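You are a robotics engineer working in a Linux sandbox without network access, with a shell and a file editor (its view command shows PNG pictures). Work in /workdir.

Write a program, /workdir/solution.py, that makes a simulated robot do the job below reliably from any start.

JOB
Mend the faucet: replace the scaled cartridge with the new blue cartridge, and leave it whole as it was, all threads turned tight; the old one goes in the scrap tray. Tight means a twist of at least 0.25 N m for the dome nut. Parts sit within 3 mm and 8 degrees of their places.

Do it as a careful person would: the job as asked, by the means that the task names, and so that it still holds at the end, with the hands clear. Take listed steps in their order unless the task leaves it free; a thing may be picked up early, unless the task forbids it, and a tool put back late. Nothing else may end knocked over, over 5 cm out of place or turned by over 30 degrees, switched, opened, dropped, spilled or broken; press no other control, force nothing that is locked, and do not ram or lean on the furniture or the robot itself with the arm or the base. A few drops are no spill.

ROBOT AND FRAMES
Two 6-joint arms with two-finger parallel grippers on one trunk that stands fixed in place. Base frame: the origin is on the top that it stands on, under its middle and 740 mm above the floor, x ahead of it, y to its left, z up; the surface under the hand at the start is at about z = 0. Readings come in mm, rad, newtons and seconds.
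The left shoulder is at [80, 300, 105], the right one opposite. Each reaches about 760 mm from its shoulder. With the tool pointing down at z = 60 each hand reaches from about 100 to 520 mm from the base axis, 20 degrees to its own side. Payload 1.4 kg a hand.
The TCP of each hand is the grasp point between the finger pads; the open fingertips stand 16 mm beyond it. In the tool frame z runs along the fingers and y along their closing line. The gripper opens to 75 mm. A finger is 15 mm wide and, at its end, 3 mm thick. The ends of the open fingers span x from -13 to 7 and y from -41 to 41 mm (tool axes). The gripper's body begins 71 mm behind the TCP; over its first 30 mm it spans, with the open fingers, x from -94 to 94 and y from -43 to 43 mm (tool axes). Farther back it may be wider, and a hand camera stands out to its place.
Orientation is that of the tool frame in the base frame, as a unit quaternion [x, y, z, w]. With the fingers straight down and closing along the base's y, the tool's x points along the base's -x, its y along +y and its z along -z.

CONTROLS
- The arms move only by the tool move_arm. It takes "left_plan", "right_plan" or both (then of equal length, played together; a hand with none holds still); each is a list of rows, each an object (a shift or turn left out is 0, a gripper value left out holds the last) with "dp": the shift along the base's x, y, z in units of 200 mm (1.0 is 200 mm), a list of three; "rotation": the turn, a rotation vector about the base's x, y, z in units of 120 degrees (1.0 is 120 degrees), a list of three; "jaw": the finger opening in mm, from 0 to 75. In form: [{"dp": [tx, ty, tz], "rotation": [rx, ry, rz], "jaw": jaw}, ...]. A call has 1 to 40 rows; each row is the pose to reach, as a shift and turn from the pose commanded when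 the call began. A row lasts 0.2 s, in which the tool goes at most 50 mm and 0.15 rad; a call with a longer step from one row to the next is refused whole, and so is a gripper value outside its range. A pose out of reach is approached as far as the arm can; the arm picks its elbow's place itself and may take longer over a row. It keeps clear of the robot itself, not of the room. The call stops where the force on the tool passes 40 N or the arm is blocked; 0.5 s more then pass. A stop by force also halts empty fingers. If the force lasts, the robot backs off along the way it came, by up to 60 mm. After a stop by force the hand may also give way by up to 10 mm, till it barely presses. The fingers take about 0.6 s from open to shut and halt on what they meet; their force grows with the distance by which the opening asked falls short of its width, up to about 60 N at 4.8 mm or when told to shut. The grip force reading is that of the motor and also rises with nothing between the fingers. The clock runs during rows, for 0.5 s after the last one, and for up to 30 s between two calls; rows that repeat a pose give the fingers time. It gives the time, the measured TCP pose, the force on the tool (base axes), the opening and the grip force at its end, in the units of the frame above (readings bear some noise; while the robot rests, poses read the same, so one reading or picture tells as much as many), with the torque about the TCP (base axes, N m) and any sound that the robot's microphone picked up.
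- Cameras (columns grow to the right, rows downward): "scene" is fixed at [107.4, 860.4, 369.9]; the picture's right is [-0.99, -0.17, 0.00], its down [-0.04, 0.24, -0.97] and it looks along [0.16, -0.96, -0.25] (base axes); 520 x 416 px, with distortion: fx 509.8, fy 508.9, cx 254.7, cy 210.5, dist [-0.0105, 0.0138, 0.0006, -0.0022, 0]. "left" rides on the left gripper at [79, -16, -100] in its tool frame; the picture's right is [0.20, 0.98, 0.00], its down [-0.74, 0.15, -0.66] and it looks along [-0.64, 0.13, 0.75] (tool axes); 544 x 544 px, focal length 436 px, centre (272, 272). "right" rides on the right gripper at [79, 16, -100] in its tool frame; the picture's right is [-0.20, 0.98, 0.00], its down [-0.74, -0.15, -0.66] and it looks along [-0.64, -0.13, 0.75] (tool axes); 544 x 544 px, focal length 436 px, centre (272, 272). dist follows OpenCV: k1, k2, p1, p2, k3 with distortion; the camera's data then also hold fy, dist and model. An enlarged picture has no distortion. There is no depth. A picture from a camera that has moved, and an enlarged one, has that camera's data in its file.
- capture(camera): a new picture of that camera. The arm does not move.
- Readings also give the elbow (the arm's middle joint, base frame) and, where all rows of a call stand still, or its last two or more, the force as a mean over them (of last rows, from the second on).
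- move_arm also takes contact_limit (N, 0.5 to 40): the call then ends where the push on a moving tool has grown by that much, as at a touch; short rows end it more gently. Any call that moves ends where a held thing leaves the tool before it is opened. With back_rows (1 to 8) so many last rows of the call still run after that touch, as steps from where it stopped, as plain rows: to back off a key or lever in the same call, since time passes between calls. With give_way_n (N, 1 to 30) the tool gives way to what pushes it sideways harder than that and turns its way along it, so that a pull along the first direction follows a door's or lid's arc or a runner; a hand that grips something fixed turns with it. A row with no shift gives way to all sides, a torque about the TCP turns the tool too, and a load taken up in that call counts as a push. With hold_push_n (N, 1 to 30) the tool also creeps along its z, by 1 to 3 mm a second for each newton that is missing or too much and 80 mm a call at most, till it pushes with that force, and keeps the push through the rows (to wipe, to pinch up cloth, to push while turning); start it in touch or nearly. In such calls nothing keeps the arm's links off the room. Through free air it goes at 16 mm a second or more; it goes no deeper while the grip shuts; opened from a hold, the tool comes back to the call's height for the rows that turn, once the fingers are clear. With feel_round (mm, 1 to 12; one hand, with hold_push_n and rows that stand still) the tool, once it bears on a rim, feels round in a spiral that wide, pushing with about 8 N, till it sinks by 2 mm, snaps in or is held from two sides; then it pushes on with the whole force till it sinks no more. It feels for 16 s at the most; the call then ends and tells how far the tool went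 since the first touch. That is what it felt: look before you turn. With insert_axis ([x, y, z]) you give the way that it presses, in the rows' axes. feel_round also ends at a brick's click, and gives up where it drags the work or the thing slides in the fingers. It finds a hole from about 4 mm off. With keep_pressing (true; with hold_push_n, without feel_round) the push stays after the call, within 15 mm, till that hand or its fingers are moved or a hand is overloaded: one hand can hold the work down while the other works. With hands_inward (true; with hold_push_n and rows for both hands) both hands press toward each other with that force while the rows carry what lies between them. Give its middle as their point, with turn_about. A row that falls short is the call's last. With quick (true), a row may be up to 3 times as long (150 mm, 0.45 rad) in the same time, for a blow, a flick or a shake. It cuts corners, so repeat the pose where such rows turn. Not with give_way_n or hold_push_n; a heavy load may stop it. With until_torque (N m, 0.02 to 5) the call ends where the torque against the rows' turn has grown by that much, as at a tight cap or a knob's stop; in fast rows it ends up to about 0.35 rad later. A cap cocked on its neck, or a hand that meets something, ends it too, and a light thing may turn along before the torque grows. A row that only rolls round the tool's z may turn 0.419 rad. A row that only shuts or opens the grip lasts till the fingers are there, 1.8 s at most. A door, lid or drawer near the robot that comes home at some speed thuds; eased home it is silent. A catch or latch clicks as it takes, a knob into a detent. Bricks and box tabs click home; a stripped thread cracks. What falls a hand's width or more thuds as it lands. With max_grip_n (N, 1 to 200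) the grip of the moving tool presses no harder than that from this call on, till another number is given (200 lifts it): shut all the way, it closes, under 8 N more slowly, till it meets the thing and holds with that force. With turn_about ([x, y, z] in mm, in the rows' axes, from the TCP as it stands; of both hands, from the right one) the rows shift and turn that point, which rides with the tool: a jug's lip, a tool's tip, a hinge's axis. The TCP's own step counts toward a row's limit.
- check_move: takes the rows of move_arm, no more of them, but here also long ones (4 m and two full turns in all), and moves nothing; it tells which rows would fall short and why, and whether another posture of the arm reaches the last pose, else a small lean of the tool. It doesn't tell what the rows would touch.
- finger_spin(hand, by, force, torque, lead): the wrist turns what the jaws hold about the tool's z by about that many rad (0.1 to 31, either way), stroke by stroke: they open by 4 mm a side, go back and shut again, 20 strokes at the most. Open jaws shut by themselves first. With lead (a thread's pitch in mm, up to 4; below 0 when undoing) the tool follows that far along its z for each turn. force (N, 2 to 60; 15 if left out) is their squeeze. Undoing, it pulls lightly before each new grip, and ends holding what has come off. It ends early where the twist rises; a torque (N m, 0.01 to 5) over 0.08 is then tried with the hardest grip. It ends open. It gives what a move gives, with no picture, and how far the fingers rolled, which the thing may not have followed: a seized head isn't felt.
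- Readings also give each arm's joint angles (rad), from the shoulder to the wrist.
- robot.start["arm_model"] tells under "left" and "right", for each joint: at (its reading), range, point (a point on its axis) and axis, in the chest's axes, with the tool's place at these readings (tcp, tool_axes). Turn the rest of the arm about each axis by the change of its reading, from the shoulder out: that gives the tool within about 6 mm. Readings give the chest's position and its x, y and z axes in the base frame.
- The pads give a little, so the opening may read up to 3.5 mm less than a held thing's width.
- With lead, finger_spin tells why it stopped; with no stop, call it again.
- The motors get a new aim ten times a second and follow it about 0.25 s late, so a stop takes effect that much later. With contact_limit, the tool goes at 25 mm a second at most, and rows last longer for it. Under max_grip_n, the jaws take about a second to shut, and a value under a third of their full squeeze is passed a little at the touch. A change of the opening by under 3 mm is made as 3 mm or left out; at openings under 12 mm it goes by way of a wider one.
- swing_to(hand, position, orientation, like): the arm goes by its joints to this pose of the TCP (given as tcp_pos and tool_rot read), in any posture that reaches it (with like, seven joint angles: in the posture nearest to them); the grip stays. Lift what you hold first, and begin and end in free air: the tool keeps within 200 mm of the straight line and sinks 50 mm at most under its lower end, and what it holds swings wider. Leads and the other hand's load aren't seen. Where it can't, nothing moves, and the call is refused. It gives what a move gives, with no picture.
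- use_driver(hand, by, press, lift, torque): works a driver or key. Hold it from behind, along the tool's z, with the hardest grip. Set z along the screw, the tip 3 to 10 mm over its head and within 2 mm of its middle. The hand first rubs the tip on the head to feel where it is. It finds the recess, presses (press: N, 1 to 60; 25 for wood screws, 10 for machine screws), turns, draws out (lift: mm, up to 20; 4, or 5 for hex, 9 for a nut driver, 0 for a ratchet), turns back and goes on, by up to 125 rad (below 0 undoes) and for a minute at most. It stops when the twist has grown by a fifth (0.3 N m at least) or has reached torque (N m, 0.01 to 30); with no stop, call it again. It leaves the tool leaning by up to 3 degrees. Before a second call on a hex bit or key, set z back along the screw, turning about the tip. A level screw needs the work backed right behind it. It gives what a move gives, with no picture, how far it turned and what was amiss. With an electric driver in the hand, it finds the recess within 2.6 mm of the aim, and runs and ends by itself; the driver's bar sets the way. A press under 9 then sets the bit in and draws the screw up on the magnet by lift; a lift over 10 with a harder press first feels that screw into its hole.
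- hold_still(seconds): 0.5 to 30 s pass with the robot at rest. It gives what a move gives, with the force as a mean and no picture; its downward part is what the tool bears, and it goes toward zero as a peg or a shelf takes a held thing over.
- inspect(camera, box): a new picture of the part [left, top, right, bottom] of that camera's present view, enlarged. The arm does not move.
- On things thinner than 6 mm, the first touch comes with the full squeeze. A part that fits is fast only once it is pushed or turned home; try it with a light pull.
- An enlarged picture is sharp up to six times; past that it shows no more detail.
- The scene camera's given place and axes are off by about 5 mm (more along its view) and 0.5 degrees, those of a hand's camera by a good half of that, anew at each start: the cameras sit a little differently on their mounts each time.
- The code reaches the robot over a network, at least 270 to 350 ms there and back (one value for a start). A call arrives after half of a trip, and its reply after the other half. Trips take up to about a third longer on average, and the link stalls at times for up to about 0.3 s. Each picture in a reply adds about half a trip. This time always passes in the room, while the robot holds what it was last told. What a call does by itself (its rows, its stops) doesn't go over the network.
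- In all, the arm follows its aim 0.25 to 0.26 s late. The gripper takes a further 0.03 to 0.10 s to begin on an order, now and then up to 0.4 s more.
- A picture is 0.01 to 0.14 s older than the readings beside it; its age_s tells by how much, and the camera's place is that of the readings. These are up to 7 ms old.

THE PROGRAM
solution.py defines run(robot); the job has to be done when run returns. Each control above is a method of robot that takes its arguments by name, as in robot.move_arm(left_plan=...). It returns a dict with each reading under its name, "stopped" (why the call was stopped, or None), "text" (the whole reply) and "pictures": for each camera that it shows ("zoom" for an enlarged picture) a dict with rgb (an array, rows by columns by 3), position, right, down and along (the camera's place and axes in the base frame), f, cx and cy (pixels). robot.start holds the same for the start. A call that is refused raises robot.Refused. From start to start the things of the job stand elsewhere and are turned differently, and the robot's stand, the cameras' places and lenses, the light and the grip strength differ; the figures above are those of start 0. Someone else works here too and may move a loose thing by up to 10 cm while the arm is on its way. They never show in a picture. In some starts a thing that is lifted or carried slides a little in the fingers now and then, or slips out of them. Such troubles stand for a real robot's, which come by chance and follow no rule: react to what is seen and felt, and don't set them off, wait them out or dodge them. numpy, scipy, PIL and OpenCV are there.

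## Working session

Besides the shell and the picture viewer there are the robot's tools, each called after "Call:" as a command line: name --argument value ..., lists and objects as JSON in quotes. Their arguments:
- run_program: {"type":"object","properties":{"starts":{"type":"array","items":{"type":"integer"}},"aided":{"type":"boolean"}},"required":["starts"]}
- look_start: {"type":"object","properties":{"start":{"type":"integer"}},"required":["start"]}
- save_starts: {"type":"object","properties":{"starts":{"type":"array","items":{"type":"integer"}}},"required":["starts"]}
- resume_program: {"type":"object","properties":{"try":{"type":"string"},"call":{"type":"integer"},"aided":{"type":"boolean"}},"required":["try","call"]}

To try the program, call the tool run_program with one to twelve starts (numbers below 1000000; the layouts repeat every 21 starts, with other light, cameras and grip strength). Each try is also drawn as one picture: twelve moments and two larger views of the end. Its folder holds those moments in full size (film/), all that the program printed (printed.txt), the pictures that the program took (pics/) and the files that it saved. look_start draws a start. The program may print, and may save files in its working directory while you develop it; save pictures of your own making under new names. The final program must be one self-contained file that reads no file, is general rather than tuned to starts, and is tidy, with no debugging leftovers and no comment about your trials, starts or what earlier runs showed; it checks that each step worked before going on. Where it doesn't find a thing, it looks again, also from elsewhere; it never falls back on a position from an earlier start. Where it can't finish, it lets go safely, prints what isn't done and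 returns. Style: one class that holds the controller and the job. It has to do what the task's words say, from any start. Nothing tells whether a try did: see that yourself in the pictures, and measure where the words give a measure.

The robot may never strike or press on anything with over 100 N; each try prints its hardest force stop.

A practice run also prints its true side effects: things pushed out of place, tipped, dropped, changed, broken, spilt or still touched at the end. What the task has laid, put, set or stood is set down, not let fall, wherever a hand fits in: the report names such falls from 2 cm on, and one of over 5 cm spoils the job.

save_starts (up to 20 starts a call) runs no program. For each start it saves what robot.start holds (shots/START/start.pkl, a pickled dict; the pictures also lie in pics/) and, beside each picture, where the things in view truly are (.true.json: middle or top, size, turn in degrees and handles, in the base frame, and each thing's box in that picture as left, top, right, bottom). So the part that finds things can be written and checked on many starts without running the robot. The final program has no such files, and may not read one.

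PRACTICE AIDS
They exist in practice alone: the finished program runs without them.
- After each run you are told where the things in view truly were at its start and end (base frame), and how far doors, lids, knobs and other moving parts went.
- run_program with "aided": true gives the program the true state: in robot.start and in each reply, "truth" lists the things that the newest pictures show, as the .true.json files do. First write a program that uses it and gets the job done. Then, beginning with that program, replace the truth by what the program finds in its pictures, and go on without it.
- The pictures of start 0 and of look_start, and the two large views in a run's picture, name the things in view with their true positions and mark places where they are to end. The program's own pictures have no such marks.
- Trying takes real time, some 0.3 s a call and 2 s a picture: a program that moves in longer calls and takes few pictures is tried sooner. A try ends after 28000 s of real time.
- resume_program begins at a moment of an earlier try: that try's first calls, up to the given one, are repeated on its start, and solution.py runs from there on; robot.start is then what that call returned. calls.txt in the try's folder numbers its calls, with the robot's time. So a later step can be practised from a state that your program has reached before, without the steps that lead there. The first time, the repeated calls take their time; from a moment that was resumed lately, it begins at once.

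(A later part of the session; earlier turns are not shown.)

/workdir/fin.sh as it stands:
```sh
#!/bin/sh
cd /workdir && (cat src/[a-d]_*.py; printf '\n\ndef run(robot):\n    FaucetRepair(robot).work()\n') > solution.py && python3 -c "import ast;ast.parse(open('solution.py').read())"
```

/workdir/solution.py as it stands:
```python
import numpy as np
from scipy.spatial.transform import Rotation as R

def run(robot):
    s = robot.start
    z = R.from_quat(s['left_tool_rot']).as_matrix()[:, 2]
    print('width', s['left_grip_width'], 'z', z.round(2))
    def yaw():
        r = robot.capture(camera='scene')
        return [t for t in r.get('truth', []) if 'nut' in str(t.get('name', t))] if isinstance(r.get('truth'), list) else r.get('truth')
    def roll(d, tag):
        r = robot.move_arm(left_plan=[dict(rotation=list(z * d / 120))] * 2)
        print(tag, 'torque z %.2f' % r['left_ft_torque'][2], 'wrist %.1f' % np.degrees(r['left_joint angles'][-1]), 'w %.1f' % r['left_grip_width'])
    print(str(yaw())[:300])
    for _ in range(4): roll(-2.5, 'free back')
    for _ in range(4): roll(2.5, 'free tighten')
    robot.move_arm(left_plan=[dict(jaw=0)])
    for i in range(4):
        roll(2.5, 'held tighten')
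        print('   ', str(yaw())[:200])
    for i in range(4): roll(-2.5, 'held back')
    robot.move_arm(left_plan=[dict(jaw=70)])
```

Call:
resume_program --try "069_start166" --call 242 --aided true

```text
start 166: the program ran to its end; ended at 628 s after 23 calls; force stops 0; side effects: none; picture: runs/070_start166/film.png
truly, at the start (base frame, mm): blue cartridge middle [217.0, 182.0, 33.0], turned -9.0 degrees; dome nut middle [315.0, 100.0, 108.0], turned -90.0 degrees; lever handle middle [282.0, 100.0, 138.0], turned -90.0 degrees; leaflet middle [629.0, 114.0, 133.0], turned -97.0 degrees; scrap tray middle [175.0, -68.0, 15.0], turned -129.0 degrees; pen pot middle [710.0, -450.0, 49.0], turned -90.0 degrees; tool box middle [700.0, 590.0, 62.0], turned -90.0 degrees
truly, at the end (base frame, mm): dome nut middle [315.0, 100.0, 108.0], turned -58.0 degrees; lever handle middle [377.0, 314.0, 14.0], turned -88.0 degrees; scaled cartridge middle [174.0, -67.0, 37.0], turned -165.0 degrees; scrap tray middle [175.0, -68.0, 15.0], turned -129.0 degrees; leaflet middle [629.0, 114.0, 133.0], turned -97.0 degrees
width 48.8 z [ 0.04 -0.05 -1.  ]
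[{'name': 'dome nut', 'centre': [315.0, 100.0, 108.0], 'size': [50.0, 50.0, 26.0], 'yaw': -51.0, 'tilt': 0, 'foot_top_z': [95.0, 121.0]}]
free back torque z -0.60 wrist 78.1 w 48.8
free back torque z -0.30 wrist 81.7 w 48.4
free back torque z -0.27 wrist 84.6 w 48.0
free back torque z -0.51 wrist 86.0 w 47.8
free tighten torque z -0.10 wrist 86.0 w 47.8
free tighten torque z 0.18 wrist 85.8 w 47.8
free tighten torque z 0.49 wrist 85.6 w 47.8
free tighten torque z 0.70 wrist 85.3 w 47.8
held tighten torque z 0.85 wrist 84.2 w 47.8
    [{'name': 'dome nut', 'centre': [315.0, 100.0, 108.0], 'size': [50.0, 50.0, 26.0], 'yaw': -52.0, 'tilt': 0, 'foot_top_z': [95.0, 121.0]}]
held tighten torque z 1.00 wrist 82.2 w 47.8
    [{'name': 'dome nut', 'centre': [315.0, 100.0, 108.0], 'size': [50.0, 50.0, 26.0], 'yaw': -54.0, 'tilt': 0, 'foot_top_z': [95.0, 121.0]}]
held tighten torque z 1.15 wrist 80.2 w 47.8
    [{'name': 'dome nut', 'centre': [315.0, 100.0, 108.0], 'size': [50.0, 50.0, 26.0], 'yaw': -56.0, 'tilt': 0, 'foot_top_z': [95.0, 121.0]}]
held tighten torque z 1.27 wrist 78.8 w 47.8
    [{'name': 'dome nut', 'centre': [315.0, 100.0, 108.0], 'size': [50.0, 50.0, 26.0], 'yaw': -57.0, 'tilt': 0, 'foot_top_z': [95.0, 121.0]}]
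held back torque z 0.79 wrist 78.5 w 47.8
held back torque z 0.45 wrist 78.5 w 47.8
held back torque z 0.23 wrist 78.6 w 47.8
held back torque z -0.01 wrist 78.8 w 47.8
```

```bash
cd /workdir && ./fin.sh && cmp solution.py dev/final_v5.py && cmp solution.py runs/069_start166/solution.py && echo same; sed -n 1,24p solution.py; grep -n "^class \|^import\|^from" solution.py; grep -n -i -E "trial|debug|earlier|start [0-9]|TODO|print\(" solution.py; python3 -m pyflakes solution.py 2>&1 | head
```

```text
same
"""Replace the cartridge of a single-lever faucet, using the hand cameras and the give of the joints.

Lengths are in mm, angles in degrees unless they are joint angles, and poses are 4 x 4 matrices.
"""
import re
from collections import namedtuple
from contextlib import suppress
from itertools import islice, product
from types import SimpleNamespace

import cv2
import numpy as np
from scipy.ndimage import map_coordinates
from scipy.optimize import least_squares
from scipy.spatial.distance import cdist
from scipy.spatial.transform import Rotation

# ---------------------------------------------------------------- poses


def pose(p=(0, 0, 0), R=np.eye(3)):
    T = np.eye(4)
    T[:3, :3], T[:3, 3] = R, p
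    return T
5:import re
6:from collections import namedtuple
7:from contextlib import suppress
8:from itertools import islice, product
9:from types import SimpleNamespace
11:import cv2
12:import numpy as np
13:from scipy.ndimage import map_coordinates
14:from scipy.optimize import least_squares
15:from scipy.spatial.distance import cdist
16:from scipy.spatial.transform import Rotation
585:class Failure(Exception):
589:class Setback(Failure):
593:class Blocked(Setback):
597:class FaucetRepair:
1183:        todo = cells & (away < radius) & (GRID[..., 0] > -60) & in_reach
1185:            todo &= cells_from(solids, T) > 15
1187:            todo &= self.heap == 0
1188:            worth = cv2.erode(todo.astype(np.uint8), np.ones((3, 3))) > 0
1192:            target = GRID[np.unravel_index(np.argmax(worth * (density - away / 400 + 2)), todo.shape)]
1193:            todo &= np.linalg.norm(GRID - target, axis=2) > 50
1198:                todo &= cv2.erode(shown.astype(np.uint8), np.ones((5, 5))) == 0
1825:                print(f'Setback: {error}.')
1843:            print('The faucet is mended.')
1845:            print(f'Stopped, because {reason}. Not done: ' + '; '.join(words for _, words in steps) + '.')
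1849:        print('The hands could not be cleared away.')
python3.13: No module named pyflakes
```

Call:
run_program --starts '[167,168,169,170,171,172,173,174,175,176,177,178]'

```text
start 167: the program ran to its end; ended at 789 s after 324 calls; force stops 0; side effects: none; picture: runs/071_start167/film.png
truly, at the start (base frame, mm): blue cartridge middle [206.0, 231.0, 33.0], turned 101.0 degrees; dome nut middle [315.0, 100.0, 108.0], turned -90.0 degrees; lever handle middle [282.0, 100.0, 138.0], turned -90.0 degrees; scrap top [218.0, -158.0, 4.0], turned -70.0 degrees; scrap tray middle [218.0, -158.0, 15.0], turned -70.0 degrees; leaflet middle [519.0, 39.0, 133.0], turned -93.0 degrees; pen pot middle [710.0, -450.0, 49.0], turned -90.0 degrees; tool box lid middle [699.0, 590.0, 167.0], turned to -0.0 degrees (shut 0.0, open 105.0); tool box middle [700.0, 590.0, 62.0], turned -90.0 degrees
truly, at the end (base frame, mm): dome nut middle [315.0, 100.0, 108.0], turned -103.0 degrees; lever handle middle [282.0, 100.0, 138.0], turned -90.0 degrees; scaled cartridge middle [218.0, -153.0, 37.0], turned -161.0 degrees; scrap top [218.0, -158.0, 4.0], turned -70.0 degrees; scrap tray middle [218.0, -158.0, 15.0], turned -70.0 degrees
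truly, parts that move: tool box lid turns from 0 (shut) to 105 (open) degrees: -0 at the start, -0 to -0 on the way, -0 at the end
The faucet is mended.

start 168: the program ran to its end; ended at 671 s after 258 calls; force stops 0; side effects: none; picture: runs/071_start168/film.png
truly, at the start (base frame, mm): blue cartridge middle [234.0, 294.0, 33.0], turned -89.0 degrees; dome nut middle [315.0, 100.0, 108.0], turned -90.0 degrees; lever handle middle [282.0, 100.0, 138.0], turned -90.0 degrees; scrap tray middle [338.0, -122.0, 15.0], turned -71.0 degrees; leaflet middle [594.0, 56.0, 133.0], turned -101.0 degrees; pen pot middle [710.0, -450.0, 49.0], turned -90.0 degrees; tool box lid middle [699.0, 590.0, 167.0], turned to -0.0 degrees (shut 0.0, open 105.0); tool box middle [700.0, 590.0, 62.0], turned -90.0 degrees
truly, at the end (base frame, mm): dome nut middle [315.0, 100.0, 108.0], turned -95.0 degrees; lever handle middle [282.0, 100.0, 138.0], turned -90.0 degrees; scaled cartridge middle [337.0, -121.0, 37.0], turned -149.0 degrees; scrap top [338.0, -122.0, 4.0], turned -71.0 degrees
truly, parts that move: tool box lid turns from 0 (shut) to 105 (open) degrees: -0 at the start, -0 to -0 on the way, -0 at the end
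The faucet is mended.

start 169: the simulator could not run this start; take another

start 170: the program ran to its end; ended at 860 s after 335 calls; force stops 0; side effects: none; picture: runs/071_start170/film.png
truly, at the start (base frame, mm): blue cartridge middle [254.0, 134.0, 33.0], turned 118.0 degrees; dome nut middle [265.0, -50.0, 108.0], turned -90.0 degrees; lever handle middle [232.0, -50.0, 138.0], turned -90.0 degrees; scrap top [345.0, -207.0, 4.0], turned -114.0 degrees; scrap tray middle [345.0, -207.0, 15.0], turned -114.0 degrees; leaflet middle [573.0, -73.0, 133.0], turned -94.0 degrees; tool box lid middle [649.0, 440.0, 167.0], turned to -0.0 degrees (shut 0.0, open 105.0); tool box middle [650.0, 440.0, 62.0], turned -90.0 degrees
truly, at the end (base frame, mm): blue cartridge middle [264.0, -51.0, 111.0], turned -92.0 degrees; lever handle middle [232.0, -50.0, 138.0], turned -90.0 degrees; scaled cartridge middle [342.0, -209.0, 37.0], turned -72.0 degrees; scrap top [345.0, -207.0, 4.0], turned -114.0 degrees; scrap tray middle [345.0, -207.0, 15.0], turned -114.0 degrees
truly, parts that move: tool box lid turns from 0 (shut) to 105 (open) degrees: -0 at the start, -0 to -0 on the way, -0 at the end
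Setback: the dome nut is not where it was.
The faucet is mended.

start 171: the program ran to its end; ended at 1057 s after 387 calls; force stops 0; side effects: none; picture: runs/071_start171/film.png
truly, at the start (base frame, mm): blue cartridge middle [443.0, 210.0, 33.0], turned 93.0 degrees; dome nut middle [315.0, 100.0, 108.0], turned -90.0 degrees; lever handle middle [282.0, 100.0, 138.0], turned -90.0 degrees; scrap tray middle [248.0, -200.0, 15.0], turned -76.0 degrees; leaflet middle [600.0, -29.0, 133.0], turned -85.0 degrees; pen pot middle [710.0, -450.0, 49.0], turned -90.0 degrees; tool box middle [700.0, 590.0, 62.0], turned -90.0 degrees
truly, at the end (base frame, mm): dome nut middle [315.0, 100.0, 108.0], turned -104.0 degrees; lever handle middle [282.0, 100.0, 138.0], turned -90.0 degrees; scaled cartridge middle [244.0, -202.0, 37.0], turned -157.0 degrees; scrap top [248.0, -201.0, 4.0], turned -76.0 degrees; scrap tray middle [248.0, -201.0, 15.0], turned -76.0 degrees
truly, parts that move: tool box lid turns from 0 (shut) to 105 (open) degrees: -0 at the start, -0 to -0 on the way, -0 at the end
Setback: the dome nut slipped out of the fingers.
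Setback: the lever slipped out of the fingers.
Setback: the lever slipped out of the fingers.
Setback: the lever slipped out of the fingers.
The faucet is mended.

start 172: the program ran to its end; ended at 690 s after 266 calls; force stops 0; side effects: none; picture: runs/071_start172/film.png
truly, at the start (base frame, mm): blue cartridge middle [130.0, 23.0, 33.0], turned 11.0 degrees; dome nut middle [315.0, -100.0, 108.0], turned -90.0 degrees; lever handle middle [282.0, -100.0, 138.0], turned -90.0 degrees; scrap tray middle [200.0, -418.0, 15.0], turned -110.0 degrees; leaflet middle [572.0, -84.0, 133.0], turned -80.0 degrees; tool box lid middle [699.0, 390.0, 167.0], turned to -0.0 degrees (shut 0.0, open 105.0); tool box middle [700.0, 390.0, 62.0], turned -90.0 degrees
truly, at the end (base frame, mm): blue cartridge middle [314.0, -100.0, 111.0], turned -91.0 degrees; dome nut middle [315.0, -100.0, 108.0], turned -88.0 degrees; lever handle middle [282.0, -100.0, 138.0], turned -90.0 degrees; scaled cartridge middle [198.0, -415.0, 37.0], turned -164.0 degrees; scrap tray middle [200.0, -418.0, 15.0], turned -110.0 degrees
truly, parts that move: tool box lid turns from 0 (shut) to 105 (open) degrees: -0 at the start, -0 to -0 on the way, -0 at the end
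The faucet is mended.

start 173: the program ran to its end; ended at 784 s after 305 calls; force stops 0; side effects: none; picture: runs/071_start173/film.png
truly, at the start (base frame, mm): blue cartridge middle [33.0, 81.0, 33.0], turned -88.0 degrees; dome nut middle [215.0, 0.0, 108.0], turned -90.0 degrees; lever handle middle [182.0, 0.0, 138.0], turned -90.0 degrees; scrap tray middle [257.0, -174.0, 15.0], turned -88.0 degrees; leaflet middle [501.0, 25.0, 133.0], turned -81.0 degrees; pen pot middle [610.0, -550.0, 49.0], turned -90.0 degrees; tool box lid middle [599.0, 490.0, 167.0], turned to -0.0 degrees (shut 0.0, open 105.0); tool box middle [600.0, 490.0, 62.0], turned -90.0 degrees
truly, at the end (base frame, mm): dome nut middle [215.0, 0.0, 108.0], turned -97.0 degrees; lever handle middle [182.0, 0.0, 138.0], turned -91.0 degrees; scaled cartridge middle [257.0, -170.0, 37.0], turned 172.0 degrees; scrap top [257.0, -174.0, 4.0], turned -88.0 degrees; scrap tray middle [257.0, -174.0, 15.0], turned -88.0 degrees; tool box lid middle [599.0, 490.0, 167.0], turned to -0.0 degrees (shut 0.0, open 105.0)
truly, parts that move: tool box lid turns from 0 (shut) to 105 (open) degrees: -0 at the start, -0 to -0 on the way, -0 at the end
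The faucet is mended.

start 174: the program ran to its end; ended at 815 s after 304 calls; force stops 0; side effects: none; picture: runs/071_start174/film.png
truly, at the start (base frame, mm): blue cartridge middle [138.0, 148.0, 33.0], turned -92.0 degrees; dome nut middle [215.0, 0.0, 108.0], turned -90.0 degrees; lever handle middle [182.0, 0.0, 138.0], turned -90.0 degrees; scrap top [243.0, -319.0, 4.0], turned -53.0 degrees; scrap tray middle [243.0, -319.0, 15.0], turned -53.0 degrees; leaflet middle [523.0, -50.0, 133.0], turned -81.0 degrees; tool box lid middle [599.0, 490.0, 167.0], turned to -0.0 degrees (shut 0.0, open 105.0); tool box middle [600.0, 490.0, 62.0], turned -90.0 degrees; pen pot middle [610.0, -550.0, 49.0], turned -90.0 degrees
truly, at the end (base frame, mm): dome nut middle [215.0, 0.0, 108.0], turned 178.0 degrees; lever handle middle [182.0, 0.0, 138.0], turned -90.0 degrees; scaled cartridge middle [242.0, -327.0, 37.0], turned -154.0 degrees; scrap top [243.0, -319.0, 4.0], turned -53.0 degrees; scrap tray middle [243.0, -319.0, 15.0], turned -53.0 degrees
truly, parts that move: tool box lid turns from 0 (shut) to 105 (open) degrees: -0 at the start, -0 to -0 on the way, -0 at the end
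The faucet is mended.

start 175: the program ran to its end; ended at 846 s after 311 calls; force stops 0; side effects: none; picture: runs/071_start175/film.png
truly, at the start (base frame, mm): blue cartridge middle [254.0, 213.0, 33.0], turned -22.0 degrees; dome nut middle [265.0, 50.0, 108.0], turned -90.0 degrees; lever handle middle [232.0, 50.0, 138.0], turned -90.0 degrees; scrap top [313.0, -243.0, 4.0], turned -52.0 degrees; scrap tray middle [313.0, -243.0, 15.0], turned -52.0 degrees; leaflet middle [573.0, -36.0, 133.0], turned -71.0 degrees; pen pot middle [660.0, -500.0, 49.0], turned -90.0 degrees; tool box middle [650.0, 540.0, 62.0], turned -90.0 degrees
truly, at the end (base frame, mm): dome nut middle [265.0, 50.0, 108.0], turned 68.0 degrees; lever handle middle [232.0, 50.0, 138.0], turned -90.0 degrees; scaled cartridge middle [313.0, -240.0, 37.0], turned -155.0 degrees; scrap top [313.0, -243.0, 4.0], turned -52.0 degrees; scrap tray middle [313.0, -243.0, 15.0], turned -52.0 degrees
truly, parts that move: tool box lid turns from 0 (shut) to 105 (open) degrees: -0 at the start, -0 to -0 on the way, -0 at the end
Setback: the lever slipped out of the fingers.
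The faucet is mended.

start 176: the program ran to its end; ended at 759 s after 276 calls; force stops 0; side effects: none; picture: runs/071_start176/film.png
truly, at the start (base frame, mm): blue cartridge middle [287.0, 241.0, 33.0], turned -37.0 degrees; dome nut middle [315.0, 100.0, 108.0], turned -90.0 degrees; lever handle middle [282.0, 100.0, 138.0], turned -90.0 degrees; scrap tray middle [233.0, -204.0, 15.0], turned -123.0 degrees; leaflet middle [604.0, -13.0, 133.0], turned -95.0 degrees; pen pot middle [710.0, -450.0, 49.0], turned -90.0 degrees; tool box middle [700.0, 590.0, 62.0], turned -90.0 degrees
truly, at the end (base frame, mm): dome nut middle [315.0, 100.0, 108.0], turned -103.0 degrees; scaled cartridge middle [232.0, -198.0, 37.0], turned -163.0 degrees; scrap top [233.0, -204.0, 4.0], turned -123.0 degrees; scrap tray middle [233.0, -204.0, 15.0], turned -123.0 degrees
truly, parts that move: tool box lid turns from 0 (shut) to 105 (open) degrees: -0 at the start, -0 to -0 on the way, -0 at the end
The faucet is mended.

start 177: the program ran to its end; ended at 895 s after 342 calls; force stops 0; side effects: none; picture: runs/071_start177/film.png
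truly, at the start (base frame, mm): blue cartridge middle [-2.0, 88.0, 33.0], turned -154.0 degrees; dome nut middle [215.0, -50.0, 108.0], turned -90.0 degrees; lever handle middle [182.0, -50.0, 138.0], turned -90.0 degrees; scrap top [217.0, -230.0, 4.0], turned -70.0 degrees; scrap tray middle [217.0, -230.0, 15.0], turned -70.0 degrees; leaflet middle [466.0, -174.0, 133.0], turned -89.0 degrees; tool box lid middle [599.0, 440.0, 167.0], turned to -0.0 degrees (shut 0.0, open 105.0); tool box middle [600.0, 440.0, 62.0], turned -90.0 degrees; pen pot middle [610.0, -600.0, 49.0], turned -90.0 degrees
truly, at the end (base frame, mm): blue cartridge middle [213.0, -51.0, 111.0], turned -89.0 degrees; dome nut middle [215.0, -50.0, 108.0], turned -94.0 degrees; lever handle middle [182.0, -50.0, 138.0], turned -90.0 degrees; scaled cartridge middle [214.0, -229.0, 37.0], turned -96.0 degrees; scrap top [217.0, -230.0, 4.0], turned -70.0 degrees; scrap tray middle [217.0, -230.0, 15.0], turned -70.0 degrees
truly, parts that move: tool box lid turns from 0 (shut) to 105 (open) degrees: -0 at the start, -0 to -0 on the way, -0 at the end
The faucet is mended.

start 178: the program ran to its end; ended at 780 s after 307 calls; force stops 0; side effects: none; picture: runs/071_start178/film.png
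truly, at the start (base frame, mm): blue cartridge middle [190.0, 56.0, 33.0], turned 179.0 degrees; dome nut middle [315.0, 100.0, 108.0], turned -90.0 degrees; lever handle middle [282.0, 100.0, 138.0], turned -90.0 degrees; scrap tray middle [316.0, -235.0, 15.0], turned -73.0 degrees; leaflet middle [600.0, 18.0, 133.0], turned -78.0 degrees; pen pot middle [710.0, -450.0, 49.0], turned -90.0 degrees; tool box lid middle [699.0, 590.0, 167.0], turned to -0.0 degrees (shut 0.0, open 105.0); tool box middle [700.0, 590.0, 62.0], turned -90.0 degrees
truly, at the end (base frame, mm): dome nut middle [315.0, 100.0, 108.0], turned -99.0 degrees; lever handle middle [282.0, 100.0, 138.0], turned -89.0 degrees; scaled cartridge middle [317.0, -236.0, 37.0], turned -151.0 degrees; scrap tray middle [316.0, -235.0, 15.0], turned -73.0 degrees
truly, parts that move: tool box lid turns from 0 (shut) to 105 (open) degrees: -0 at the start, -0 to -0 on the way, -0 at the end
The faucet is mended.
```

```bash
cd /workdir && python3 - <<'EOF'
import glob, cv2, numpy as np
rows=[]
for r in ('071_start170','071_start176'):
    fs = sorted(glob.glob(f'/workdir/runs/{r}/pics/*.png'))
    sel=[fs[-6],fs[-5],fs[-4],fs[-1]]
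    ims=[]
    for f in sel:
        im=cv2.resize(cv2.imread(f),(400,400),interpolation=cv2.INTER_AREA)
        cv2.putText(im,r[-3:]+' '+f.split('/')[-1][:-4],(5,20),0,.6,(0,255,255),2); ims.append(im)
    rows.append(np.hstack(ims))
cv2.imwrite('/tmp/p.png',np.vstack(rows))
EOF
ls runs/071_start170/film | tail -4
```

```text
08_447s.png
09_558s.png
10_781s.png
11_860s.png
```

View /tmp/p.png

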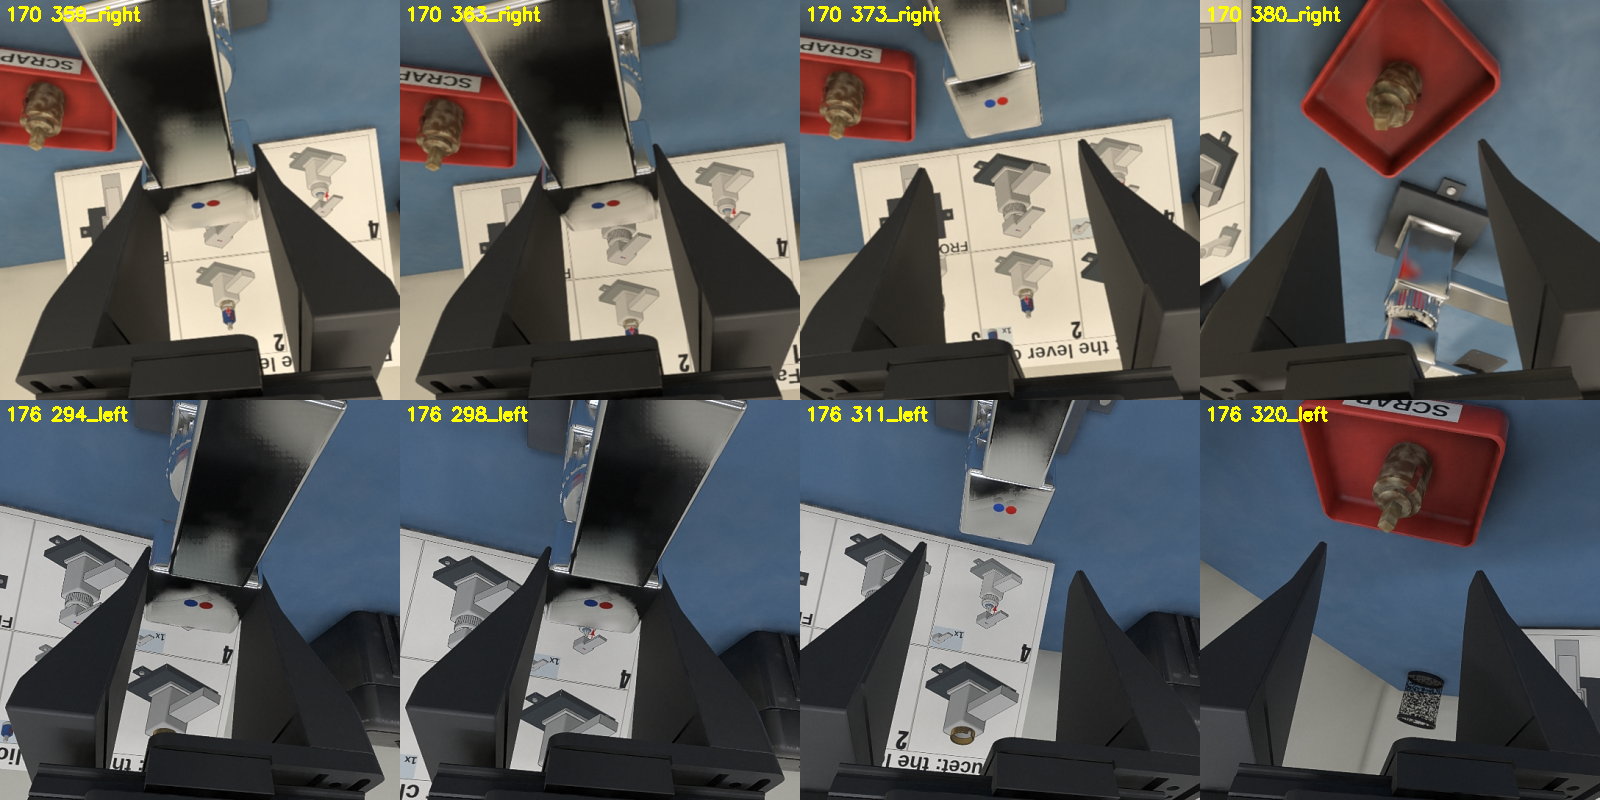

